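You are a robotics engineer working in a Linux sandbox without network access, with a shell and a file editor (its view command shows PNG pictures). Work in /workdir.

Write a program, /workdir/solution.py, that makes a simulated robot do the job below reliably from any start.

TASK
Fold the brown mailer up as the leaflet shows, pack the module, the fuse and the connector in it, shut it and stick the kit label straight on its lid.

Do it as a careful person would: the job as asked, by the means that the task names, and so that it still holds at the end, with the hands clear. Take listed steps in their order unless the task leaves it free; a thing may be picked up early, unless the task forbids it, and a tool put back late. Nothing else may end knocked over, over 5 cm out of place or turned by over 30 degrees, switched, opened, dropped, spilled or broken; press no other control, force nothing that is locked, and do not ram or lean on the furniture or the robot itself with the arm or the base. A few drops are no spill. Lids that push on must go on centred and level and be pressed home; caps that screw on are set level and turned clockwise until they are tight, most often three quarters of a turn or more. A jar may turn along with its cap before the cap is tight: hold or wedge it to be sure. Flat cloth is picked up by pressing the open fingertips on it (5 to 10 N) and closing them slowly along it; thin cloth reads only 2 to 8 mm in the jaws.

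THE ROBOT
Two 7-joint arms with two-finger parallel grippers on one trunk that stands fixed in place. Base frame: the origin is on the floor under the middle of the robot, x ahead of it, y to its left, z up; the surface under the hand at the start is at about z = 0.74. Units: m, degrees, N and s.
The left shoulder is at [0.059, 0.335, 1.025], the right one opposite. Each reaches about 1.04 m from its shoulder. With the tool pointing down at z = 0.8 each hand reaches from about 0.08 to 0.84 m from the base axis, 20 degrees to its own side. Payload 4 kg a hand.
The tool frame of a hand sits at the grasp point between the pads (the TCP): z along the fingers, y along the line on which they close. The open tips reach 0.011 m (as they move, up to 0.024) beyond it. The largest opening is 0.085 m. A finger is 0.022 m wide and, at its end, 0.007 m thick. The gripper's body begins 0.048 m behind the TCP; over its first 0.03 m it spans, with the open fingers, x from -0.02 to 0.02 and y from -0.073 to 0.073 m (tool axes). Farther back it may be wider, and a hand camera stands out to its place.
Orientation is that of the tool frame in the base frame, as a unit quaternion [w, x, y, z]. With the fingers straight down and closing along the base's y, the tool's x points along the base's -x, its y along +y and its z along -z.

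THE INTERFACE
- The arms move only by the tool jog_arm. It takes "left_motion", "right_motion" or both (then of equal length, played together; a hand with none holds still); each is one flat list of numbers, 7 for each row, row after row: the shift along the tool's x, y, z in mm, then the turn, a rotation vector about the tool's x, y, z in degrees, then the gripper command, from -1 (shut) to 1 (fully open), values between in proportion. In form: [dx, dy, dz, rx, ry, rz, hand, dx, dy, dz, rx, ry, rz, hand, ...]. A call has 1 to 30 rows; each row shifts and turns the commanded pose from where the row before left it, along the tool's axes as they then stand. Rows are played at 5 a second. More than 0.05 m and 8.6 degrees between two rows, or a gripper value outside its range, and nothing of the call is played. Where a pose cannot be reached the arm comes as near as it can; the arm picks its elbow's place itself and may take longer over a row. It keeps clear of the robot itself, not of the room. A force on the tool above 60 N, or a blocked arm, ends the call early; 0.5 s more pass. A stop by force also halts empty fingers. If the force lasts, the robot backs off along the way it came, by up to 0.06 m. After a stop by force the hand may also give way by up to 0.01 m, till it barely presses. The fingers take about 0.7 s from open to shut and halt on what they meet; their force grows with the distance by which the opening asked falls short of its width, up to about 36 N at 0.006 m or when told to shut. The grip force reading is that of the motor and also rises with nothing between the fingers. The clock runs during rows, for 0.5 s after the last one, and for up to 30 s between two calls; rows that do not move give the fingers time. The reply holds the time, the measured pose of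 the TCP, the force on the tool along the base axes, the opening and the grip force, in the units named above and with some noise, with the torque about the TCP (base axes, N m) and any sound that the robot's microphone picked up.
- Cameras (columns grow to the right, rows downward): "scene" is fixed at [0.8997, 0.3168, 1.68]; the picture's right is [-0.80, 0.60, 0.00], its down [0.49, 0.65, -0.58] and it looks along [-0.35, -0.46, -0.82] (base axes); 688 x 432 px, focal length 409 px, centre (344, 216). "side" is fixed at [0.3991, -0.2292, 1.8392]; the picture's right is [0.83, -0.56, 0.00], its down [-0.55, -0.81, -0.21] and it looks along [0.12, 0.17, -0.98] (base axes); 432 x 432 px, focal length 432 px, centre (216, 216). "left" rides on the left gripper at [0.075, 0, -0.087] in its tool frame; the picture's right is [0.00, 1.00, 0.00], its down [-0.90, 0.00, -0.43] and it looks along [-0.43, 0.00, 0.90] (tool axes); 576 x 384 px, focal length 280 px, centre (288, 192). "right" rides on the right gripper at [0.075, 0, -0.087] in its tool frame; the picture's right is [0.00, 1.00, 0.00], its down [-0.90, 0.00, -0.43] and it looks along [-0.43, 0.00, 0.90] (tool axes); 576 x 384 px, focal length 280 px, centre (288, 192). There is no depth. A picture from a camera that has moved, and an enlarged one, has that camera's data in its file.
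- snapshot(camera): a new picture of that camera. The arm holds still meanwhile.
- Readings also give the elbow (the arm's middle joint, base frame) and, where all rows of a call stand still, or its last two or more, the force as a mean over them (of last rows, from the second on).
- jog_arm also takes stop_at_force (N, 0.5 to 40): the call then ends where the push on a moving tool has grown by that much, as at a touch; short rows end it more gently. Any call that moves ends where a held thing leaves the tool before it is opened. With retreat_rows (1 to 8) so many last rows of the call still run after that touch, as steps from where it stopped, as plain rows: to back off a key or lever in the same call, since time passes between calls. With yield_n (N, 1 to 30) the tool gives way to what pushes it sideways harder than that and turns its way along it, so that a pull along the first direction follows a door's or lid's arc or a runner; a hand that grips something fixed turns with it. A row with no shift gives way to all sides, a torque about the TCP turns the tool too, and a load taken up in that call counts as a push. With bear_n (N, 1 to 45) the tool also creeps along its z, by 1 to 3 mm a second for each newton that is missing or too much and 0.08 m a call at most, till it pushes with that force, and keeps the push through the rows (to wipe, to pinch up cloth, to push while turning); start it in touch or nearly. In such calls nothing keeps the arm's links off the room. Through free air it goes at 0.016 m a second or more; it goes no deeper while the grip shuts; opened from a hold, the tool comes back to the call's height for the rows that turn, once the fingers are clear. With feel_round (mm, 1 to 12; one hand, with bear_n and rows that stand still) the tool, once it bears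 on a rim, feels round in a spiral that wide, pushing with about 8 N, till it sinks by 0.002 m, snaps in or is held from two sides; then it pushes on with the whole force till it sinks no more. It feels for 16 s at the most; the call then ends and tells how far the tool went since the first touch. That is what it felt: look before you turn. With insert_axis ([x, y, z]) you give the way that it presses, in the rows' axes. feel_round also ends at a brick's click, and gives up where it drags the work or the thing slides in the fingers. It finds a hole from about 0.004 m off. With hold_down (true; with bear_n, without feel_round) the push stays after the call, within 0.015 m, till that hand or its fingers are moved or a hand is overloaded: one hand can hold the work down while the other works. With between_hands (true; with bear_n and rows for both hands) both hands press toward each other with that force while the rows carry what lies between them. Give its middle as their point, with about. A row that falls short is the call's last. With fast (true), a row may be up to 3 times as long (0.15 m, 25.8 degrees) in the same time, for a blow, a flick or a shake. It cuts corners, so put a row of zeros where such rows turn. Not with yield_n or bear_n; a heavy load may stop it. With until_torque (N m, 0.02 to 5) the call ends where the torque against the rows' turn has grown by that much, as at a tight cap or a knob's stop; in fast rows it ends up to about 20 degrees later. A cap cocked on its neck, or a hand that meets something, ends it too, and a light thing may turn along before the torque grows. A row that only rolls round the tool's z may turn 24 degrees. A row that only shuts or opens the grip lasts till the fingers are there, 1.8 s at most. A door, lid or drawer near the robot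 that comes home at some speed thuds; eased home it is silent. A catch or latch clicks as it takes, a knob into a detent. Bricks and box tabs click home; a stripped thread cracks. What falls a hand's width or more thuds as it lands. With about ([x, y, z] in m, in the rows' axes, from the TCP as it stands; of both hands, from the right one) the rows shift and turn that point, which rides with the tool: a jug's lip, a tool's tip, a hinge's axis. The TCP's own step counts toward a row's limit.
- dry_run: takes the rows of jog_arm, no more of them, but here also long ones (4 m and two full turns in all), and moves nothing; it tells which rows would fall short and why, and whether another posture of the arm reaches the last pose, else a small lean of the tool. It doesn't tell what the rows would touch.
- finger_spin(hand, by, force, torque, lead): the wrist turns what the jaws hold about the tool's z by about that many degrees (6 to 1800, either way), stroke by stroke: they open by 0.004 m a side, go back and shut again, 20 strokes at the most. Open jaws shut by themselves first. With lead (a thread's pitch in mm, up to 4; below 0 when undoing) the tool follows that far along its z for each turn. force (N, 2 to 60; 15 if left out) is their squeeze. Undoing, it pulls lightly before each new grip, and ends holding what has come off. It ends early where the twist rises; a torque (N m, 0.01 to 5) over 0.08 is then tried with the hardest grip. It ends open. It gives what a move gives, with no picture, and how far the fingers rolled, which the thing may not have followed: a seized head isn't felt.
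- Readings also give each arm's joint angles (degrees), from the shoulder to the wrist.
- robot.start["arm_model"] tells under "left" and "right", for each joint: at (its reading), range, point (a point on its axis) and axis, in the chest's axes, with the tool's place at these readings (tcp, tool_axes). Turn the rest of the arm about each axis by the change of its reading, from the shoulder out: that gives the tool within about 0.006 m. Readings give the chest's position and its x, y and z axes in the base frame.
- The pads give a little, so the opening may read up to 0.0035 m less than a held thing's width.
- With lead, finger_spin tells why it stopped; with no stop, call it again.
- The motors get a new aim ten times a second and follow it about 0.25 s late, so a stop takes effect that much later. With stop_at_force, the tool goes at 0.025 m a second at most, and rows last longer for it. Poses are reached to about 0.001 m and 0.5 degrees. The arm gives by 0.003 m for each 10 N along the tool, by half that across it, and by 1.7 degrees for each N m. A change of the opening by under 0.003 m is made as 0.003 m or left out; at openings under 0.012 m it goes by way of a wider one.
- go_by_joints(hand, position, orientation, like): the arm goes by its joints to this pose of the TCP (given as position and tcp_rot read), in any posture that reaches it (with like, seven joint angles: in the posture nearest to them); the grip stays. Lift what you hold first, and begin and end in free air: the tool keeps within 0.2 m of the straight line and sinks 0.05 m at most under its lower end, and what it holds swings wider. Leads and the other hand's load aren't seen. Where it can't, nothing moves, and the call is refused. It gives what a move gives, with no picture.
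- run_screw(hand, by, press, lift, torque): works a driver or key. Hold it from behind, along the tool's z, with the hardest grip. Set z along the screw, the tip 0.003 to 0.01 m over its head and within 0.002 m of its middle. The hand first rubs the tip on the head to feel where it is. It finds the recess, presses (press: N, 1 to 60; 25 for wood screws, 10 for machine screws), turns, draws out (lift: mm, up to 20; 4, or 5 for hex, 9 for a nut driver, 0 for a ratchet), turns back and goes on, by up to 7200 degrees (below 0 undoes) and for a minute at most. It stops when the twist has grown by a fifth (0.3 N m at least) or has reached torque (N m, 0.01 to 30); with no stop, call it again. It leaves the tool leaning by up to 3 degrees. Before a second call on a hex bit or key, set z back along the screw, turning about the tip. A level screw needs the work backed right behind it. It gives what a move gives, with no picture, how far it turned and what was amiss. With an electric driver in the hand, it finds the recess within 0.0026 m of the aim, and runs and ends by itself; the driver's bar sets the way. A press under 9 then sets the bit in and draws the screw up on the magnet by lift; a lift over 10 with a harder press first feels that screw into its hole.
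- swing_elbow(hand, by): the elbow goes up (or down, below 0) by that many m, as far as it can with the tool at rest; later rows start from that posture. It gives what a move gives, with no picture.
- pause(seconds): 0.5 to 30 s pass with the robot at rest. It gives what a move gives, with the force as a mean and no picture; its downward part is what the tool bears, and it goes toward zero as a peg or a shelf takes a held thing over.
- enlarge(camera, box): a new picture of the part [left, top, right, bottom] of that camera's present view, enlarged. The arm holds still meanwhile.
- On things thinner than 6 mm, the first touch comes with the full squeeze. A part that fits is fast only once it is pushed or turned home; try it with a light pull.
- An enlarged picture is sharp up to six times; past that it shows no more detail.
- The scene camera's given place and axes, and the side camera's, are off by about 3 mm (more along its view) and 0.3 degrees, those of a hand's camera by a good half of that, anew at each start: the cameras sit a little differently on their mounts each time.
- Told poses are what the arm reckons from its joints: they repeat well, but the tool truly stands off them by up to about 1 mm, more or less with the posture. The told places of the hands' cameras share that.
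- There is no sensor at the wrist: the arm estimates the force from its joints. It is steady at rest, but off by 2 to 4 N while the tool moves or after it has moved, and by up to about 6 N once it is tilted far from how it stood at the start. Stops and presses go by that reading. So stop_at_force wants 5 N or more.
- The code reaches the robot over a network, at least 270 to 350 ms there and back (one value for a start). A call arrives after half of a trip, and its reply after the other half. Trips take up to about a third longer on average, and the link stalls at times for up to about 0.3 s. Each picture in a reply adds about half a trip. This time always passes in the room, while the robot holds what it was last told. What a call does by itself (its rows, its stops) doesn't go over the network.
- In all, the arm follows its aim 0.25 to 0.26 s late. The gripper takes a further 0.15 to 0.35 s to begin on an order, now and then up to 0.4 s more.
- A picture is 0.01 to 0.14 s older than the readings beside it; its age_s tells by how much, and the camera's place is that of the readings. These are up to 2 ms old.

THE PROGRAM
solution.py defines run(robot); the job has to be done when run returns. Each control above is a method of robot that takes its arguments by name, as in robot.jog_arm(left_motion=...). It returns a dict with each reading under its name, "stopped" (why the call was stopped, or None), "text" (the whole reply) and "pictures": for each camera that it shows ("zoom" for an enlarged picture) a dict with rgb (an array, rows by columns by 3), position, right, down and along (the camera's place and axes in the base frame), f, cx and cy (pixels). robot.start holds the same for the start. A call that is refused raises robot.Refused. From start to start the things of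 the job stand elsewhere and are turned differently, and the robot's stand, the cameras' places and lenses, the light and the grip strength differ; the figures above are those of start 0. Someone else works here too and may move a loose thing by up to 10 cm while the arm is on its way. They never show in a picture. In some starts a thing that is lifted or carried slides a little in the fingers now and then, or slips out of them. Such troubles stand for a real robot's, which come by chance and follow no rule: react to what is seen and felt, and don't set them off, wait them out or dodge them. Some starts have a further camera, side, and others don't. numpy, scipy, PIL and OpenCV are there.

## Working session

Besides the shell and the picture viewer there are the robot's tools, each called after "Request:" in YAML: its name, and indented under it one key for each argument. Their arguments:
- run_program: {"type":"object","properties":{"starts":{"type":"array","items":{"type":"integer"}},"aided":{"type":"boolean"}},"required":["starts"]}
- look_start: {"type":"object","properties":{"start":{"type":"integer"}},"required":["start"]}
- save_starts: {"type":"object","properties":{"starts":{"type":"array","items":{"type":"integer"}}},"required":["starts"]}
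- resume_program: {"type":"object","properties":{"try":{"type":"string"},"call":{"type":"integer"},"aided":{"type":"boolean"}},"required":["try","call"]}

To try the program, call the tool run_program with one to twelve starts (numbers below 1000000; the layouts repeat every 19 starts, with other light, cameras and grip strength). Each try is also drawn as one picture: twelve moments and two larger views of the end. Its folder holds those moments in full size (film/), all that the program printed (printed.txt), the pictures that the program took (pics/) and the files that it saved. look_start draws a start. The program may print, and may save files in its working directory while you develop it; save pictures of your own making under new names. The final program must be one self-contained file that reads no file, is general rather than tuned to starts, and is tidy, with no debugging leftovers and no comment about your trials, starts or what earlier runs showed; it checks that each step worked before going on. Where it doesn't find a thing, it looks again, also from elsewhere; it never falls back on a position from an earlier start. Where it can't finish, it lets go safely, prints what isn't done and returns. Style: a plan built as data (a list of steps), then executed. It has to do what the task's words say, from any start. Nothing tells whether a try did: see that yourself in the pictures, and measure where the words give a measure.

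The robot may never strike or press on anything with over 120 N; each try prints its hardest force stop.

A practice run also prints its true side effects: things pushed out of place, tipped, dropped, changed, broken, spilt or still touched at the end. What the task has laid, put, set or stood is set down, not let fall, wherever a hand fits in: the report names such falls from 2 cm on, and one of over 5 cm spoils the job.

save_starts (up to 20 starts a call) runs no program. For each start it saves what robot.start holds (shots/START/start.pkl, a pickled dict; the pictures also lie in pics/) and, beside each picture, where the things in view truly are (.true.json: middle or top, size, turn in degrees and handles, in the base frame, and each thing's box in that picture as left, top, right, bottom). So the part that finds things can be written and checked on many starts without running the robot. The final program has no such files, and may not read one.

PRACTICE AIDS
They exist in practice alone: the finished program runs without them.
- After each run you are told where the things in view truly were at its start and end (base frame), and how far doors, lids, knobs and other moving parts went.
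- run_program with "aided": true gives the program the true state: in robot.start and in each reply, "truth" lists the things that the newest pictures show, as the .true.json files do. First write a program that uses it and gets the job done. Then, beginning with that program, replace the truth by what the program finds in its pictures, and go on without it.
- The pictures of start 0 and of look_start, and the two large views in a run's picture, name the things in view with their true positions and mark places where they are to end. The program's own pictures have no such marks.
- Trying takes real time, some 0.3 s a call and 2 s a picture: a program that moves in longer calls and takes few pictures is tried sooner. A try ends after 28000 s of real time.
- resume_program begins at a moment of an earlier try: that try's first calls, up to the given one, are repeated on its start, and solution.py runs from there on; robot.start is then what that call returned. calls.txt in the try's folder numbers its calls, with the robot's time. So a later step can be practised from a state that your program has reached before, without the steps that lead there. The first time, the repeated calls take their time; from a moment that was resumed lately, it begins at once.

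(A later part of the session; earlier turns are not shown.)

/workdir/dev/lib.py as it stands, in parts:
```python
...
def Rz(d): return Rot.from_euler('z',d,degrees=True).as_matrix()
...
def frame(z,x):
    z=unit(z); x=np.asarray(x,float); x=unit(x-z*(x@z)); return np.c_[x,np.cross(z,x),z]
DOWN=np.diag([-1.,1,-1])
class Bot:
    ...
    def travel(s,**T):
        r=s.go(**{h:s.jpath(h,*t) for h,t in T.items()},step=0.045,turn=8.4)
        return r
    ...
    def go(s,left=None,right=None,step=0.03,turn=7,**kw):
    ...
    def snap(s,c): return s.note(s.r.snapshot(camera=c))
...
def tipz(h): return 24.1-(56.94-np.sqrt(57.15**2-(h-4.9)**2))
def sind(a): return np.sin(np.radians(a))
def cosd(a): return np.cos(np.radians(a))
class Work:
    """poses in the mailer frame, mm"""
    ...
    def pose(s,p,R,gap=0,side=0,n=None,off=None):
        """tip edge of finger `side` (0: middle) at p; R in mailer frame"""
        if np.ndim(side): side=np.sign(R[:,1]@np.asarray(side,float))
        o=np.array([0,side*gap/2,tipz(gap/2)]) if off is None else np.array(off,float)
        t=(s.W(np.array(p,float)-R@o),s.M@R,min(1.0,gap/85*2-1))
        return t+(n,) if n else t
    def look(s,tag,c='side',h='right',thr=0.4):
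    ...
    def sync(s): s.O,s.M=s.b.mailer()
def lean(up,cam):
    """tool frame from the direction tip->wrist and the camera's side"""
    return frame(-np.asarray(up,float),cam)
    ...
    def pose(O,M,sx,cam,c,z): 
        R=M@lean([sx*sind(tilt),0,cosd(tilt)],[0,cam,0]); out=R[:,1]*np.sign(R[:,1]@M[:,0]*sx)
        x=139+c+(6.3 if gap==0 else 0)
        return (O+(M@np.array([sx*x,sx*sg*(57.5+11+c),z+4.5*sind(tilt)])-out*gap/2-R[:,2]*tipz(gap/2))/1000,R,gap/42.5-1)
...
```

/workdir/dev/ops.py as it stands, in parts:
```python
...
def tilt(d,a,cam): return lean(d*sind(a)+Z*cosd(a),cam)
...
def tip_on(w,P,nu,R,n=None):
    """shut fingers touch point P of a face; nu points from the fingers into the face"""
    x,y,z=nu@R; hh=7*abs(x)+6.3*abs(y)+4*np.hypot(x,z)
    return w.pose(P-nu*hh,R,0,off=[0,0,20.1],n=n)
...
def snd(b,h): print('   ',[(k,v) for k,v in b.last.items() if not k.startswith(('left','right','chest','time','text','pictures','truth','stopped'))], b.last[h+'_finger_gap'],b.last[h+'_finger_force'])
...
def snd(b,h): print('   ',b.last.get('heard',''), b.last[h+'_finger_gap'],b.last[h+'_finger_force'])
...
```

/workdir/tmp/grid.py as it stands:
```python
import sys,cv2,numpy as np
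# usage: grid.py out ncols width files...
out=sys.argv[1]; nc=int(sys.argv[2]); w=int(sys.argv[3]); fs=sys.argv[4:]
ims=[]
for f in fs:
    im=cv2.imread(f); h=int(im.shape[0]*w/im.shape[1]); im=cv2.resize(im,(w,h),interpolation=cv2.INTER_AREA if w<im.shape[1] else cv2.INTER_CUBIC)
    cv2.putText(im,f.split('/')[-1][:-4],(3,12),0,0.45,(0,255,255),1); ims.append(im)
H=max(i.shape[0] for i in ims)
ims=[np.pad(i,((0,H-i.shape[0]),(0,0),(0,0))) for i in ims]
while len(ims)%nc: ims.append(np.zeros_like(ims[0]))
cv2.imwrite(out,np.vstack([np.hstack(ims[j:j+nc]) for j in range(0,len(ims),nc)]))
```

Request:
resume_program:
  try: "runs/056_start12"
  call: 237
  aided: true

```text
start 12: the program ran to its end; ended at 529 s after 20 calls; force stops 0; side effects: none; picture: runs/057_start12/film.png
truly, at the start (base frame, m): brown mailer middle [0.342, 0.019, 0.741], turned -81.0 degrees; module middle [0.39, 0.364, 0.749], turned -174.0 degrees; brown mailer inside top [0.346, 0.02, 0.743], turned -81.0 degrees; fuse middle [0.551, 0.325, 0.75], turned 159.0 degrees; connector middle [0.47, 0.302, 0.751], turned -73.0 degrees; kit label middle [0.293, -0.362, 0.815], turned -51.0 degrees; brown mailer right outer wall middle [0.361, -0.099, 0.741], turned to -0.0 degrees (shut 90.0, open 0.0); brown mailer right back ear middle [0.443, -0.078, 0.741], turned to 0.0 degrees (shut 90.0, open 0.0); brown mailer back wall middle [0.427, 0.033, 0.741], turned to -0.0 degrees (shut 90.0, open 0.0); brown mailer right wall top middle [0.366, -0.131, 0.741], turned to 0.0 degrees (shut 90.0, open 0.0); brown mailer right front ear middle [0.277, -0.105, 0.741], turned to -0.0 degrees (shut 90.0, open 0.0); brown mailer front wall middle [0.258, 0.006,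 0.741], turned to 0.0 degrees (shut 90.0, open 0.0); brown mailer right inner wall middle [0.371, -0.162, 0.741], turned to 0.0 degrees (shut 90.0, open 0.0); masking tape middle [0.797, 0.385, 0.752], turned -82.0 degrees; brown mailer right lid wing middle [0.526, -0.053, 0.741], turned to 0.0 degrees (shut 90.0, open 0.0); brown mailer lid middle [0.509, 0.046, 0.741], turned to -0.0 degrees (shut 90.0, open 0.0)
truly, at the end (base frame, m): brown mailer middle [0.434, 0.002, 0.741], turned 90.0 degrees; module middle [0.39, 0.364, 0.749], turned -174.0 degrees; brown mailer inside top [0.43, 0.002, 0.743], turned 90.0 degrees; fuse middle [0.551, 0.325, 0.75], turned 159.0 degrees; connector middle [0.47, 0.302, 0.751], turned -73.0 degrees; kit label middle [0.293, -0.362, 0.815], turned -51.0 degrees; brown mailer tuck flap middle [0.366, 0.002, 0.934], turned to 0.9 degrees (shut 90.0, open 0.0); brown mailer right lid wing middle [0.372, 0.103, 0.855], turned to -0.2 degrees (shut 90.0, open 0.0); brown mailer lid middle [0.372, 0.002, 0.854], turned to -4.0 degrees (shut 90.0, open 0.0); brown mailer right wall top middle [0.434, 0.09, 0.799], turned to 93.6 degrees (shut 90.0, open 0.0); brown mailer left lid wing middle [0.372, -0.099, 0.855], turned to 0.3 degrees (shut 90.0, open 0.0); brown mailer left wall top middle [0.434, -0.086, 0.799], turned to 93.4 degrees (shut 90.0, open 0.0); brown mailer right outer wall middle [0.434, 0.093, 0.771], turned to 89.5 degrees (shut 90.0, open 0.0); brown mailer right inner wall middle [0.434, 0.086, 0.771], turned to 85.6 degrees (shut 90.0, open 0.0); brown mailer front wall middle [0.49, 0.002, 0.77], turned to 90.5 degrees (shut 90.0, open 0.0); brown mailer left inner wall middle [0.434, -0.082, 0.771],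 turned to 85.8 degrees (shut 90.0, open 0.0)
truly, parts that move: brown mailer right outer wall turns from 90 (shut) to 0 (open) degrees: -0 at the start, -1.2 to 90.4 on the way, 89.5 at the end; brown mailer right back ear turns from 90 (shut) to 0 (open) degrees: 0 at the start, 0 to 90.2 on the way, 89.5 at the end; brown mailer back wall turns from 90 (shut) to 0 (open) degrees: -0 at the start, -0 to 89.2 on the way, 89.2 at the end; brown mailer right wall top turns from 90 (shut) to 0 (open) degrees: 0 at the start, 0 to 99.3 on the way, 93.6 at the end; brown mailer right front ear turns from 90 (shut) to 0 (open) degrees: -0 at the start, -0 to 90.1 on the way, 89.5 at the end; brown mailer front wall turns from 90 (shut) to 0 (open) degrees: 0 at the start, 0 to 90.5 on the way, 90.5 at the end; brown mailer right inner wall turns from 90 (shut) to 0 (open) degrees: 0 at the start, 0 to 106.4 on the way, 85.6 at the end; brown mailer right lid wing turns from 90 (shut) to 0 (open) degrees: 0 at the start, -0.2 to 0 on the way, -0.2 at the end
start l:F[-4,1,0]e[0,-1,-1] r:F[-1,0,15]e[1,-2,6] RIW=62 ROW=89 RWT=98 RFE=90 RBE=89 FW=90 LIW=86 LWT=94 LOW=90 BW=88 at=(436,2,90,0)
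     0.0129 16.5
pinch l:F[1,1,6]e[0,-1,3] r:F[2,-1,14]e[2,-2,6] RIW=106 ROW=90 RWT=74 RBE=90 at=(436,4,90,0)
    click, click 0.0092 21.7
pinch l:F[0,2,-5]e[1,0,-3] RIW=100 RWT=81 BW=89 at=(437,4,90,1)
     0.0092 22.0
down l:F[5,5,13]e[1,0,6] at=(437,3,90,0)
     0.0303 0.1
free l:F[1,1,0]e[1,0,0] RIW=98
     0.0 12.3
top l:F[2,3,13]e[0,0,5] LWT=93
     0.0 12.2
top l:F[3,7,26]e[0,0,11] RWT=94 RIW=86
free l:F[0,0,1]e[1,0,0] L=-4
done r:F[-2,-1,1]e[-1,0,-1] TF=1 at=(434,2,90,0)
```

```bash
cd /workdir; tail -3 runs/057_start12/calls.txt; ls runs/057_start12/pics | tail; python3 tmp/grid.py tmp/g.png 2 700 $(ls runs/057_start12/pics/*left.png | tail -1) $(ls runs/057_start12/pics/*scene.png | tail -1); ls tmp; python3 - <<'E'
import json
for t in json.load(open('/workdir/shots/12/pics/000_scene.true.json'))['things']: print(t)
E
```

```text
255 527.6 s snapshot
256 528.2 s snapshot
257 528.6 s snapshot
303_side.json
303_side.png
305_side.json
305_side.png
307_side.json
307_side.png
308_left.json
308_left.png
309_scene.json
309_scene.png
cmd
g.png
g2.png
grid.py
hand.py
lay.png
layouts.py
reach.py
sc0.png
sc12.png
sc18.png
sc6.png
scan.py
{'name': 'brown mailer', 'centre': [0.342, 0.019, 0.741], 'size': [0.181, 0.113, 0.003], 'yaw': -81.0, 'tilt': 0, 'foot_top_z': [0.74, 0.743], 'box': [348, 230, 411, 293]}
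{'name': 'module', 'centre': [0.39, 0.364, 0.749], 'size': [0.076, 0.042, 0.018], 'yaw': -174.0, 'tilt': 0, 'foot_top_z': [0.74, 0.758], 'box': [276, 351, 319, 382]}
{'name': 'brown mailer inside', 'top': [0.346, 0.02, 0.743], 'size': [0.137, 0.086], 'yaw': -81.0}
{'name': 'fuse', 'centre': [0.551, 0.325, 0.75], 'size': [0.078, 0.022, 0.02], 'yaw': 159.0, 'tilt': 0, 'foot_top_z': [0.74, 0.76], 'box': [222, 314, 251, 340]}
{'name': 'connector', 'centre': [0.47, 0.302, 0.751], 'size': [0.068, 0.028, 0.022], 'yaw': -73.0, 'tilt': 0, 'foot_top_z': [0.74, 0.762], 'box': [266, 315, 283, 346]}
{'name': 'kit label', 'centre': [0.293, -0.362, 0.815], 'size': [0.09, 0.07, 0.0], 'yaw': -51.0, 'tilt': 0, 'foot_top_z': [0.815, 0.816], 'box': [441, 140, 466, 161]}
{'name': 'brown mailer right outer wall', 'centre': [0.361, -0.099, 0.741], 'moves': 'turns', 'axis': [-0.99, -0.16, 0.0], 'pivot': [0.356, -0.07, 0.741], 'now': -0.0, 'shut_open': [90.0, 0.0], 'box': [365, 215, 413, 237]}
{'name': 'brown mailer right back ear', 'centre': [0.443, -0.078, 0.741], 'handles': [[0.442, -0.098, 0.741]], 'moves': 'turns', 'axis': [-0.99, -0.16, 0.0], 'pivot': [0.441, -0.053, 0.741], 'now': 0.0, 'shut_open': [90.0, 0.0], 'box': [343, 215, 367, 230]}
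{'name': 'brown mailer back wall', 'centre': [0.427, 0.033, 0.741], 'moves': 'turns', 'axis': [0.16, -0.99, 0.0], 'pivot': [0.398, 0.028, 0.741], 'now': -0.0, 'shut_open': [90.0, 0.0], 'box': [324, 227, 365, 283]}
{'name': 'brown mailer right wall top', 'centre': [0.366, -0.131, 0.741], 'moves': 'turns', 'axis': [-0.99, -0.16, 0.0], 'pivot': [0.366, -0.127, 0.741], 'now': 0.0, 'shut_open': [90.0, 0.0], 'box': [371, 213, 408, 221]}
{'name': 'brown mailer right front ear', 'centre': [0.277, -0.105, 0.741], 'handles': [[0.284, -0.123, 0.741]], 'moves': 'turns', 'axis': [-0.99, -0.16, 0.0], 'pivot': [0.271, -0.08, 0.741], 'now': -0.0, 'shut_open': [90.0, 0.0]}
{'name': 'brown mailer front wall', 'centre': [0.258, 0.006, 0.741], 'moves': 'turns', 'axis': [-0.16, 0.99, 0.0], 'pivot': [0.286, 0.011, 0.741], 'now': 0.0, 'shut_open': [90.0, 0.0], 'box': [399, 238, 429, 296]}
{'name': 'brown mailer right inner wall', 'centre': [0.371, -0.162, 0.741], 'handles': [[0.374, -0.183, 0.741]], 'moves': 'turns', 'axis': [-0.99, -0.16, 0.0], 'pivot': [0.367, -0.134, 0.741], 'now': 0.0, 'shut_open': [90.0, 0.0], 'box': [372, 200, 407, 219]}
{'name': 'masking tape', 'centre': [0.797, 0.385, 0.752], 'size': [0.112, 0.112, 0.025], 'yaw': -82.0, 'tilt': 0, 'foot_top_z': [0.74, 0.765], 'box': [91, 288, 149, 337]}
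{'name': 'brown mailer right lid wing', 'centre': [0.526, -0.053, 0.741], 'handles': [[0.541, -0.071, 0.741]], 'moves': 'turns', 'axis': [-0.99, -0.16, 0.0], 'pivot': [0.52, -0.033, 0.741], 'now': 0.0, 'shut_open': [90.0, 0.0], 'box': [301, 211, 340, 229]}
{'name': 'brown mailer lid', 'centre': [0.509, 0.046, 0.741], 'moves': 'turns', 'axis': [0.16, -0.99, 0.0], 'pivot': [0.455, 0.038, 0.741], 'now': -0.0, 'shut_open': [90.0, 0.0], 'box': [278, 222, 341, 276]}
```

View /workdir/tmp/g.png

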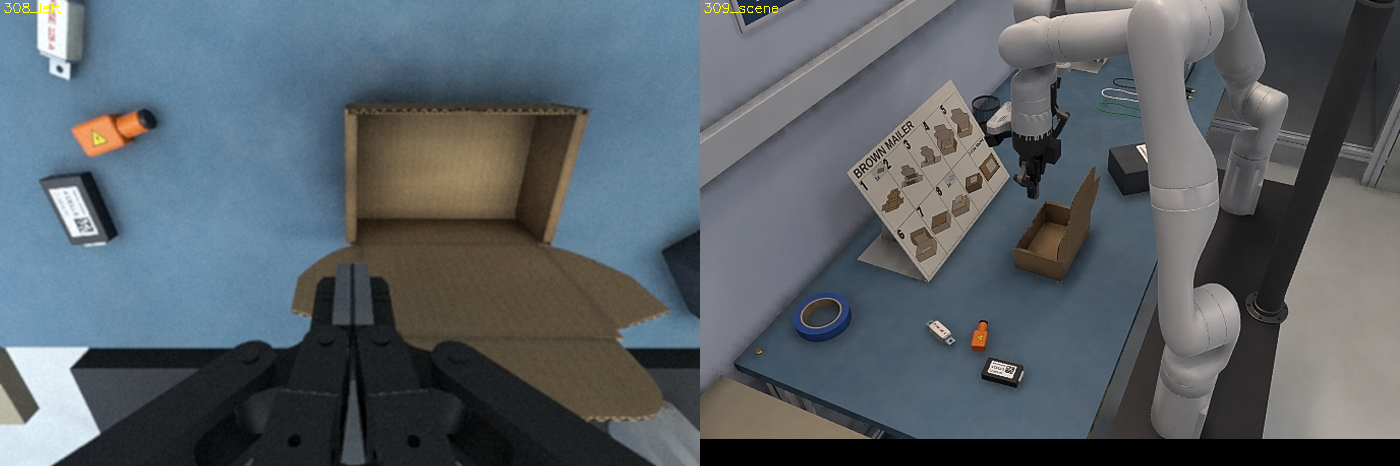

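```bash
cd /workdir; cat >> dev/ops.py <<'E'
def pack(b,w,h,name,x,lean_,y=2):
    t=b.truth[name]; c=np.array(t['centre']); L,W,H=np.array(t['size'])*1000
    a=np.array([cosd(t['yaw']),sind(t['yaw']),0]); sh=np.array([0.059,0.335 if h=='left' else -0.335,0])
    if a@(c-sh)<0: a=-a
    R=frame(-Z,a); zt=H-11
    G=lambda z,gap,n=None:(np.r_[c[:2],0.74+(z+tipz(gap/2))/1000],R,gap/42.5-1)+((n,) if n else ())
    b.travel(**{h:G(150,W+16)}); b.go(**{h:[G(30,W+16),G(zt,W+16,3)]}); b.go(**{h:[G(zt,W)[:2]+(-1,6)]}); snd(b,h)
    b.go(**{h:[G(150,W)[:2]+(-1,)]})
    R2=tilt(-np.sign(x or 1)*X,lean_,-Y); z=3+zt*cosd(lean_)+W/2*sind(lean_)
    Q=lambda z,gap,n=None:w.pose([x,y,z],R2,W)[:2]+(gap/42.5-1,)+((n,) if n else ())
    b.travel(**{h:Q(140,0)}); b.go(**{h:[Q(z+15,0),Q(z+1,0,3)]}); w.look('down')
    b.go(**{h:[Q(z+1,W+7,5),Q(140,W+7)]}); w.look('out'); print(w.M.T@(np.array(b.truth[name]['centre'])-w.O)*1000,b.truth[name]['yaw'],b.truth[name]['tilt'])
def lid_pt(B,lid,r,flap=None,rf=0):
    """(y,z) on the lid's middle plane"""
    a=B+lid; p=np.array([0,56.5+58*cosd(B),1.5+58*sind(B)])+r*np.array([0,cosd(a),sind(a)])
    if flap is not None: a+=flap; p=p+rf*np.array([0,cosd(a),sind(a)])
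    return p,np.array([0,cosd(a),sind(a)]),np.array([0,-sind(a),cosd(a)])
def flap_pose(w,x,lid,flap,rf,gap,cam,dz=0,n=None,B=89,out=0):
    p,v,m=lid_pt(B,lid,109.7,flap,rf); return w.pose(p+x*X+dz*Z+out*v,lean(v,cam),gap,n=n)
def wing(b,w,h,sx,lid,top=152,B=89,wait=6):
    R=tilt(sx*X,55,-Y); p,v,m=lid_pt(B,lid,66)
    def at(e,out=0):
        u=sx*X*cosd(e)+m*sind(e); n=-sx*X*sind(e)+m*cosd(e)
        return tip_on(w,p+sx*79.7*X+39*u-(1.5+out)*n,n,R)
    o=lambda t,dx,dz=0:(t[0]+w.M@np.array([sx*dx,0,dz])/1000,)+t[1:]
    b.travel(**{h:o(at(0,12),60,60)})
    b.go(**{h:[o(at(0,12),50,10),at(0,12)]})
    for e0,e1 in((0,45),(45,100),(100,top)):
        b.go(**{h:[at(e) for e in np.linspace(e0,e1,8)]}); w.look(f'wing {e1}')
    b.r.pause(seconds=wait)
    b.go(**{h:[at(e) for e in np.linspace(top,80,7)]+[o(at(80),70,10)]}); w.look('free')
E
cat > solution.py <<'E'
import sys; sys.path.insert(0,'/workdir/dev')
from ops import *
def run(robot):
    b=Bot(robot)
    b.travel(right=(np.array([0.42,-0.3,1.05]),DOWN@Rz(180),1)); b.snap('scene')
    w=Work(b); P=w.pose; w.look('start')
    pack(b,w,'left','module',0,0); pack(b,w,'left','fuse',-53,14); pack(b,w,'left','connector',53,14); b.snap('left'); w.sync()
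    for h,o,sx in(('right','left',1),('left','right',-1)):
        b.travel(**{o:(np.array([0.42,sx*0.3,1.05]),DOWN@Rz(180),-1)})
        F=lambda out,gap,dz=0,n=None:flap_pose(w,-sx*25,-3,0,-10,gap,-sx*X,dz,n,out=out)
        b.travel(**{h:F(80,40)}); b.go(**{h:[F(0,40),F(0,40),F(0,0,n=6),F(0,0,-8,3)]}); w.look('lid held'); snd(b,h)
        wing(b,w,o,sx,-3)
        b.go(**{h:[F(0,0,n=2),F(0,30,n=5),F(80,30)]}); w.look('let go'); w.sync()
    b.snap('scene'); b.snap('left')
E
```

```text
(no output)
```

Request:
resume_program:
  try: "runs/057_start12"
  call: 255
  aided: true

```text
start 12: the program ran to its end; ended at 681 s after 67 calls; force stops 0; side effects: none; picture: runs/058_start12/film.png
truly, at the start (base frame, m): brown mailer middle [0.342, 0.019, 0.741], turned -81.0 degrees; module middle [0.39, 0.364, 0.749], turned -174.0 degrees; brown mailer inside top [0.346, 0.02, 0.743], turned -81.0 degrees; fuse middle [0.551, 0.325, 0.75], turned 159.0 degrees; connector middle [0.47, 0.302, 0.751], turned -73.0 degrees; kit label middle [0.293, -0.362, 0.815], turned -51.0 degrees; brown mailer right outer wall middle [0.361, -0.099, 0.741], turned to -0.0 degrees (shut 90.0, open 0.0); brown mailer right back ear middle [0.443, -0.078, 0.741], turned to 0.0 degrees (shut 90.0, open 0.0); brown mailer back wall middle [0.427, 0.033, 0.741], turned to -0.0 degrees (shut 90.0, open 0.0); brown mailer right wall top middle [0.366, -0.131, 0.741], turned to 0.0 degrees (shut 90.0, open 0.0); brown mailer right front ear middle [0.277, -0.105, 0.741], turned to -0.0 degrees (shut 90.0, open 0.0); brown mailer front wall middle [0.258, 0.006, 0.741], turned to 0.0 degrees (shut 90.0, open 0.0); brown mailer right inner wall middle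 [0.371, -0.162, 0.741], turned to 0.0 degrees (shut 90.0, open 0.0); masking tape middle [0.797, 0.385, 0.752], turned -82.0 degrees; brown mailer right lid wing middle [0.526, -0.053, 0.741], turned to 0.0 degrees (shut 90.0, open 0.0); brown mailer lid middle [0.509, 0.046, 0.741], turned to -0.0 degrees (shut 90.0, open 0.0)
truly, at the end (base frame, m): brown mailer middle [0.433, -0.026, 0.741], turned 91.0 degrees; module middle [0.44, -0.021, 0.752], turned -176.0 degrees; brown mailer inside top [0.429, -0.026, 0.743], turned 91.0 degrees; fuse middle [0.427, -0.082, 0.753], turned 164.0 degrees; connector middle [0.434, 0.028, 0.754], turned 3.0 degrees; kit label middle [0.293, -0.362, 0.815], turned -51.0 degrees; brown mailer left lid wing middle [0.373, -0.128, 0.855], turned to 1.3 degrees (shut 90.0, open 0.0); brown mailer tuck flap middle [0.365, -0.027, 0.934], turned to 1.0 degrees (shut 90.0, open 0.0); brown mailer left wall top middle [0.434, -0.114, 0.799], turned to 93.4 degrees (shut 90.0, open 0.0); brown mailer left outer wall middle [0.434, -0.117, 0.771], turned to 89.5 degrees (shut 90.0, open 0.0); brown mailer left inner wall middle [0.434, -0.11, 0.771], turned to 85.9 degrees (shut 90.0, open 0.0); brown mailer right lid wing middle [0.392, 0.052, 0.857], turned to 91.4 degrees (shut 90.0, open 0.0); brown mailer lid middle [0.371, -0.027, 0.854], turned to -4.0 degrees (shut 90.0, open 0.0); brown mailer back wall middle [0.376, -0.027, 0.771], turned to 89.3 degrees (shut 90.0, open 0.0); label feeder middle [0.331, -0.332, 0.777], turned -51.0 degrees; brown mailer front wall middle [0.489, -0.026, 0.77], turned to 90.3 degrees (shut 90.0, open 0.0)
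truly, parts that move: brown mailer right outer wall turns from 90 (shut) to 0 (open) degrees: -0 at the start, -0 to 90.4 on the way, 89.5 at the end; brown mailer right back ear turns from 90 (shut) to 0 (open) degrees: 0 at the start, 0 to 0 on the way, 0 at the end; brown mailer back wall turns from 90 (shut) to 0 (open) degrees: -0 at the start, -0 to 91 on the way, 89.3 at the end; brown mailer right wall top turns from 90 (shut) to 0 (open) degrees: 0 at the start, 0 to 98 on the way, 93.6 at the end; brown mailer right front ear turns from 90 (shut) to 0 (open) degrees: -0 at the start, -0 to 90 on the way, 89.5 at the end; brown mailer front wall turns from 90 (shut) to 0 (open) degrees: 0 at the start, 0 to 90.5 on the way, 90.3 at the end; brown mailer right inner wall turns from 90 (shut) to 0 (open) degrees: 0 at the start, 0 to 106.4 on the way, 85.7 at the end; brown mailer right lid wing turns from 90 (shut) to 0 (open) degrees: 0 at the start, -0.2 to 155.9 on the way, 91.4 at the end
start l:F[1,1,0]e[1,0,-1] r:F[0,-3,0]e[-1,0,-2] TF=1 L=-4 RWT=94 ROW=90 RIW=86 RFE=90 FW=90 BW=89 at=(434,2,90,0)
     0.0422 22.1
down LIW=86 LOW=90 LWT=93 LBE=90
out
[ 1.  1. 12.] 180.0 0
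     0.0218 21.4
down LFE=90
out
[-53.  -0.  13.] -180.0 0
     0.0281 21.6
down
out
[55.  1. 14.] 0.0 0
lid held l:F[-2,0,0]e[1,0,0] r:F[-3,1,15]e[-1,-1,5] TF=0 BW=90 at=(433,3,90,0)
     0.003 17.1
wing 45 l:F[2,3,1]e[2,0,-1] RwW=41 BW=91 at=(435,3,89,0)
wing 100 l:F[6,2,1]e[2,0,-1] RwW=95 L=-5
wing 152 l:F[1,-1,0]e[1,0,0] RwW=155
free RwW=92 BW=90
let go r:F[0,-1,1]e[-2,0,-1] L=-4 at=(432,3,90,0)
lid held l:F[4,2,15]e[0,-1,6] at=(431,-27,90,0)
     0.003 17.1
wing 45 l:F[2,-3,12]e[-1,-4,5] r:F[-6,1,-1]e[-3,1,-2] LwW=5 TF=1 L=-6 BW=91 at=(445,-17,100,0)
wing 100 l:F[4,-6,12]e[1,-6,5] LwW=2 TF=3 L=-8 at=(459,0,111,1)
wing 152 BW=90 at=(460,3,112,0)
free l:F[1,0,12]e[0,-2,4] r:F[-2,-3,0]e[-1,0,-1] TF=2 LwW=1 RwW=91 L=-6 BW=89 at=(440,-27,91,0)
let go l:F[0,1,0]e[0,0,-1] TF=1 L=-4 at=(433,-26,91,0)
```

```bash
cd /workdir; ls; ls runs | tail -20; wc -l dev/*.py solution.py; cat dev/lib.py
```

```text
dev
pics
runs
shots
solution.py
start0
tmp
039_start12
040_start12
041_start12
042_start12
043_start12
044_start12
045_start12
046_start12
047_start12
048_start12
049_start12
050_start12
051_start12
052_start12
053_start12
054_start12
055_start12
056_start12
057_start12
058_start12
    3 dev/geom.py
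   40 dev/kin.py
  210 dev/lib.py
  294 dev/ops.py
   14 solution.py
  561 total
import numpy as np, json, time
from scipy.spatial.transform import Rotation as Rot
np.set_printoptions(precision=4,suppress=True,linewidth=200)
def q2R(q): return Rot.from_quat([q[1],q[2],q[3],q[0]]).as_matrix()
def R2q(R):
    q=Rot.from_matrix(R).as_quat(); return [float(q[3]),float(q[0]),float(q[1]),float(q[2])]
def Rz(d): return Rot.from_euler('z',d,degrees=True).as_matrix()
def Rx(d): return Rot.from_euler('x',d,degrees=True).as_matrix()
def Ry(d): return Rot.from_euler('y',d,degrees=True).as_matrix()
def unit(v): v=np.asarray(v,float); return v/np.linalg.norm(v)
def frame(z,x):
    z=unit(z); x=np.asarray(x,float); x=unit(x-z*(x@z)); return np.c_[x,np.cross(z,x),z]
DOWN=np.diag([-1.,1,-1])
class Bot:
    def __init__(s,robot):
        s.r=robot; s.last=robot.start; s.truth={}
        if 'left_position' not in s.last: s.last=robot.pause(seconds=0.5)
        s.cmd={h:s.meas(h) for h in('left','right')}
        s.grip={h:float(np.clip(s.last[h+'_finger_gap']/0.085*2-1,-1,1)) for h in('left','right')}
        s.note(robot.start)
        import os,pickle
        k=np.array(s.key().split('/')[-1].split('_'),float); F=os.listdir('/workdir/tmp/cmd')
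        D=[np.abs((np.array(f.split('_'),float)-k)*([1000]*6+[0.3])).max() for f in F]
        if k[-1]>1:
            if min(D)<1.5: s.cmd,s.grip=pickle.load(open('/workdir/tmp/cmd/'+F[int(np.argmin(D))],'rb'))
            else: print('commanded poses NOT restored',min(D),k)
            for h in s.cmd:
                if np.linalg.norm(s.last[h+'_force'])<7 and np.linalg.norm(s.meas(h)[0]-s.cmd[h][0])>0.004: s.cmd[h]=s.meas(h)
        import pickle; st=pickle.load(open('/workdir/shots/0/start.pkl','rb'))
        s.arm={h:Arm(st,h) for h in('left','right')}
    def q(s,h): return np.radians(s.last[h+'_joint angles'])
    def jpath(s,h,p,R,g=None,q0=None):
        a=s.arm[h]; q0=s.q(h) if q0 is None else q0; q1=a.best(p,R)
        if q1 is None: raise RuntimeError(f'no posture {h} {p}')
        n=max(2,int(np.abs(q1-q0).max()/np.radians(7))+1)
        return [a.fk(q0+(q1-q0)*t)[:2]+(g,) for t in np.arange(1,n)/n]+[(p,R,g)]
    def travel(s,**T):
        r=s.go(**{h:s.jpath(h,*t) for h,t in T.items()},step=0.045,turn=8.4)
        return r
    def note(s,r):
        if 'left_position' in r: s.last=r
        for t in r.get('truth',[]) or []: s.truth[t['name']]=t
        return r
    def meas(s,h): return np.array(s.last[h+'_position'],float),q2R(s.last[h+'_tcp_rot'])
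    def rows(s,h,way,step=0.03,turn=7,n=None):
        p,R=s.cmd[h]; g=s.grip[h]; out=[]
        for w in way:
            p1=p if w[0] is None else np.asarray(w[0],float); R1=R if w[1] is None else w[1]
            g1=w[2] if len(w)>2 and w[2] is not None else g
            rv=Rot.from_matrix(R.T@R1).as_rotvec()
            k=max(1,int(np.ceil(np.linalg.norm(p1-p)/step)),int(np.ceil(np.degrees(np.linalg.norm(rv))/turn)))
            if len(w)>3: k=max(k,w[3])
            for i in range(1,k+1): out.append((p+(p1-p)*i/k,R@Rot.from_rotvec(rv*i/k).as_matrix(),g1))
            p,R,g=p1,R1,g1
        return out
    def flat(s,h,poses):
        p,R=s.cmd[h]; out=[]
        for p1,R1,g in poses:
            out+=list(R.T@(p1-p)*1000)+list(np.degrees(Rot.from_matrix(R.T@R1).as_rotvec()))+[g]
            p,R=p1,R1
        return [float(x) for x in out]
    def go(s,left=None,right=None,step=0.03,turn=7,**kw):
        P={h:s.rows(h,w,step,turn) for h,w in(('left',left),('right',right)) if w}
        n=max(len(v) for v in P.values())
        for h in P: P[h]+= [P[h][-1]]*(n-len(P[h]))
        i=0
        while i<n:
            want=dict(s.cmd)
            r=s.note(s.r.jog_arm(**{h+'_motion':s.flat(h,P[h][i:i+30]) for h in P},**kw))
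            for h in P:
                p,R,g=P[h][i:i+30][-1]; s.cmd[h]=(p,R); s.grip[h]=g
            short=[k for k in r if 'out of reach' in k]
            for k in short: print('SHORT',k,r[k]); s.cmd[k.split()[0]]=s.meas(k.split()[0])
            if 'bear_n' in kw:
                for h in P: s.cmd[h]=s.meas(h)
            if r['stopped']:
                for h in s.cmd: s.cmd[h]=s.meas(h)
                if 'as much as was asked' not in r['stopped']: print('STOP',r['stopped'][11:60])
                if 'left the tool' not in r['stopped']: break
                i+=int(r['stopped'].split('row ')[1].split()[0])-1
                for h in s.cmd:
                    if h not in P: P[h]=[want[h]+(s.grip[h],)]*n
                continue
            i+=30
        import pickle; pickle.dump((s.cmd,s.grip),open(s.key(),'wb'))
        return r
    def key(s): return '/workdir/tmp/cmd/'+'_'.join(str(x) for x in list(s.last['left_position'])+list(s.last['right_position'])+[s.last['time_s']])
    def resync(s): s.cmd={h:s.meas(h) for h in s.cmd}
    def show(s,tag=''):
        r=s.last
        print(tag,'t',r['time_s'],*[f"| {h[0]} {np.array(r[h+'_position'])} err {np.round((s.meas(h)[0]-s.cmd[h][0])*1000,1)} F {np.array(r[h+'_force'])} gap {r[h+'_finger_gap']}" for h in('left','right')])
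    def snap(s,c): return s.note(s.r.snapshot(camera=c))
    def zoom(s,c,box): return s.note(s.r.enlarge(camera=c,box=[int(b) for b in box]))
    def mailer(s):
        m=s.truth['brown mailer']; return np.array([m['centre'][0],m['centre'][1],0.74]),Rz(m['yaw'])
    def angles(s,r):
        print('   ',{t['name'][13:]:t['now'] for t in r.get('truth',[]) if 'now' in t},[(t['centre'],t['yaw'],t['tilt']) for t in r.get('truth',[]) if t['name']=='brown mailer'])
def proj(pic,P):
    d=np.asarray(P,float)-pic['position']; z=d@pic['along']
    return np.stack([pic['cx']+pic['f']*(d@pic['right'])/z,pic['cy']+pic['f']*(d@pic['down'])/z],-1)
def zoom_at(b,c,P,half):
    pic=b.r.start['pictures'][c] if c in b.r.start['pictures'] else b.pics[c]
    u,v=proj(pic,P); H,W=pic['rgb'].shape[:2]; k=half*pic['f']/((np.asarray(P)-pic['position'])@pic['along'])
    return b.zoom(c,[max(0,u-k*W/H),max(0,v-k),min(W,u+k*W/H),min(H,v+k)])
def tip_pose(P,R,off=(0,0,0.024)): return (np.asarray(P)-R@np.asarray(off),R)
def loadpic(f):
    import cv2
    p={k:(np.array(v) if isinstance(v,list) else v) for k,v in json.load(open(f[:-4]+'.json')).items()}; p['rgb']=cv2.imread(f)[:,:,::-1].copy(); return p
def backproj(pic,uv,z):
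    uv=np.asarray(uv,float); d=pic['along']+((uv[...,0:1]-pic['cx'])*pic['right']+(uv[...,1:2]-pic['cy'])*pic['down'])/pic['f']
    return pic['position']+d*((z-pic['position'][2])/d[...,2:3])
class Arm:
    def __init__(s,start,h):
        m=start['arm_model'][h]; C=np.array(start['chest axes']).T; c=np.array(start['chest position'])
        s.q0=np.radians(m['at']); s.lo,s.hi=np.radians(m['range']).T
        s.pt=np.array(m['point'])@C.T+c; s.ax=np.array([unit(a) for a in np.array(m['axis'])@C.T])
        s.p0=C@m['tcp']+c; u,_,v=np.linalg.svd(C@np.array(m['tool_axes']).T); s.R0=u@v
    def fk(s,q):
        R=np.eye(3); t=np.zeros(3); pts=[]; axs=[]
        Rs=Rot.from_rotvec(s.ax*(q-s.q0)[:,None]).as_matrix()
        for i in range(7):
            pts.append(R@s.pt[i]+t); axs.append(R@s.ax[i])
            t=R@(s.pt[i]-Rs[i]@s.pt[i])+t; R=R@Rs[i]
        return R@s.p0+t,R@s.R0,np.array(pts),np.array(axs)
    def ik(s,p,R,q,n=60):
        q=np.array(q,float)
        for _ in range(n):
            p1,R1,pts,axs=s.fk(q)
            e=np.r_[p-p1,0.3*Rot.from_matrix(R@R1.T).as_rotvec()]
            if np.linalg.norm(e)<1e-4: return q
            J=np.r_[np.cross(axs,p1-pts).T,0.3*axs.T]
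            d=J.T@np.linalg.solve(J@J.T+1e-4*np.eye(6),e)
            q=np.clip(q+d*min(1,0.4/np.abs(d).max()),s.lo,s.hi)
        return None

    def cost(s,q):
        m=np.minimum(q-s.lo,s.hi-q)
        return np.sum(np.maximum(0,np.radians(25)-m)**2)*20+0.15*q[2]**2+0.03*q[4]**2
    def best(s,p,R,all=False):
        out=[]; side=np.sign(s.pt[0][1]); az=np.arctan2(p[1]-s.pt[0][1],p[0]-s.pt[0][0])
        for j3 in (0,-0.6,0.6,-1.2,1.2):
            for j7 in (-2,0,2):
                q=s.ik(p,R,[-side*az+j3*0.6,0.6,j3,1.5,0,1.1,j7])
                if q is not None and q[1]>-0.3: out.append((s.cost(q),q))
        if not out: return None
        return min(out,key=lambda t:t[0])[1]

def tipz(h): return 24.1-(56.94-np.sqrt(57.15**2-(h-4.9)**2))
def sind(a): return np.sin(np.radians(a))
def cosd(a): return np.cos(np.radians(a))
class Work:
    """poses in the mailer frame, mm"""
    def __init__(s,b):
        if 'brown mailer' not in b.truth: b.snap('side')
        if 'brown mailer' not in b.truth: b.snap('scene')
        s.b=b; s.O,s.M=b.mailer()
    def W(s,*p): return s.O+s.M@np.array(p if len(p)==3 else p[0],float)/1000
    def pose(s,p,R,gap=0,side=0,n=None,off=None):
        """tip edge of finger `side` (0: middle) at p; R in mailer frame"""
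        if np.ndim(side): side=np.sign(R[:,1]@np.asarray(side,float))
        o=np.array([0,side*gap/2,tipz(gap/2)]) if off is None else np.array(off,float)
        t=(s.W(np.array(p,float)-R@o),s.M@R,min(1.0,gap/85*2-1))
        return t+(n,) if n else t
    def look(s,tag,c='side',h='right',thr=0.4):
        b=s.b; r=b.snap(c)
        sh=lambda n:''.join(x[0].upper() for x in n.split()[2:]).replace('LL','Lw').replace('RL','Rw')
        now={sh(t['name']):round(t['now']) for t in r['truth'] if 'now' in t}
        now.update({'at':(round(t['centre'][0]*1000),round(t['centre'][1]*1000),round(t['yaw']),t['tilt']) for t in r['truth'] if t['name']=='brown mailer'})
        old=s.__dict__.setdefault('old',{}); out=[]
        for h in('left','right'):
            F=np.round(s.M.T@b.last[h+'_force']).astype(int); e=np.round(s.M.T@(b.meas(h)[0]-b.cmd[h][0])*1000).astype(int)
            if h not in old or np.abs(old[h]-np.r_[F,e]).max()>=3: out.append(f"{h[0]}:F{F.tolist()}e{e.tolist()}"); old[h]=np.r_[F,e]
        print(str(tag).replace(', ',','),*[x.replace(', ',',') for x in out+[f'{k}={v}' for k,v in now.items() if old.get(k,0)!=v]]); old.update(now)
        return r
    def sync(s): s.O,s.M=s.b.mailer()
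def lean(up,cam):
    """tool frame from the direction tip->wrist and the camera's side"""
    return frame(-np.asarray(up,float),cam)
def angs(r,thr=0.4):
    return {t['name'][13:]:t['now'] for t in r['truth'] if 'now' in t and abs(t['now'])>thr}
def cage(b,goal,goal_yaw,clear=1.0,z=0.7,gap=0,tilt=0,diag=None,per=3,parts=1):
    import kin
    O,M=b.mailer(); y0=b.truth['brown mailer']['yaw']; d=(goal_yaw-y0+180)%360-180
    n=max(4,int(abs(d)/per)); T=np.linspace(0,1,n+1)
    path=[(O+(np.r_[goal,0.74]-O)*t,Rz(y0+d*t)) for t in T]
    Om,Mm=path[n//2]
    sg=diag or max((1,-1),key=lambda s:abs((Mm@[145,s*68,0])[1]))
    def pose(O,M,sx,cam,c,z): 
        R=M@lean([sx*sind(tilt),0,cosd(tilt)],[0,cam,0]); out=R[:,1]*np.sign(R[:,1]@M[:,0]*sx)
        x=139+c+(6.3 if gap==0 else 0)
        return (O+(M@np.array([sx*x,sx*sg*(57.5+11+c),z+4.5*sind(tilt)])-out*gap/2-R[:,2]*tipz(gap/2))/1000,R,gap/42.5-1)
    sl=1 if (Mm@[145,sg*68,0])[1]>0 else -1; S={'left':sl,'right':-sl}; C={}
    for h in S:
        o=[]
        for cam in(1,-1):
            m,j=kin.margin(h,[pose(O,M,S[h],cam,1,1)[:2] for O,M in path[::3]]); o.append((round(max(abs(j[0]),abs(j[1]))),cam,round(m)))
        C[h]=min(o)[1]; print(h,S[h],min(o),end=' ')
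    print()
    for h in S: b.travel(**{h:pose(O,M,S[h],C[h],6,90)})
    b.go(**{h:[pose(O,M,S[h],C[h],6,10),pose(O,M,S[h],C[h],6,z)+(3,),pose(O,M,S[h],C[h],clear,z)+(3,)] for h in S})
    def rep(): print('   ',*[(np.round((b.meas(h)[0]-b.cmd[h][0])*1000,1).tolist(),b.last[h+'_force']) for h in S])
    rep()
    for seg in np.array_split(np.arange(1,n+1),parts):
        b.go(**{h:[pose(*path[i],S[h],C[h],clear,z) for i in seg] for h in S}); rep()
    O,M=path[-1]
    b.go(**{h:[pose(O,M,S[h],C[h],6,z+1),pose(O,M,S[h],C[h],6,150)] for h in S})
    b.snap('side'); t=b.truth['brown mailer']; print('=>',t['centre'],t['yaw'],'goal',goal,goal_yaw)
def zoom_tool(b,h,pt,half=14):
    d=np.array(pt,float)-[75,0,-87]; z=d@[-0.43,0,0.903]; u=288+280*d[1]/z; v=192+280*(d@[-0.903,0,-0.43])/z; k=280*half/z
    return b.zoom(h,[max(0,u-1.5*k),max(0,v-k),min(576,u+1.5*k),min(384,v+k)])
```

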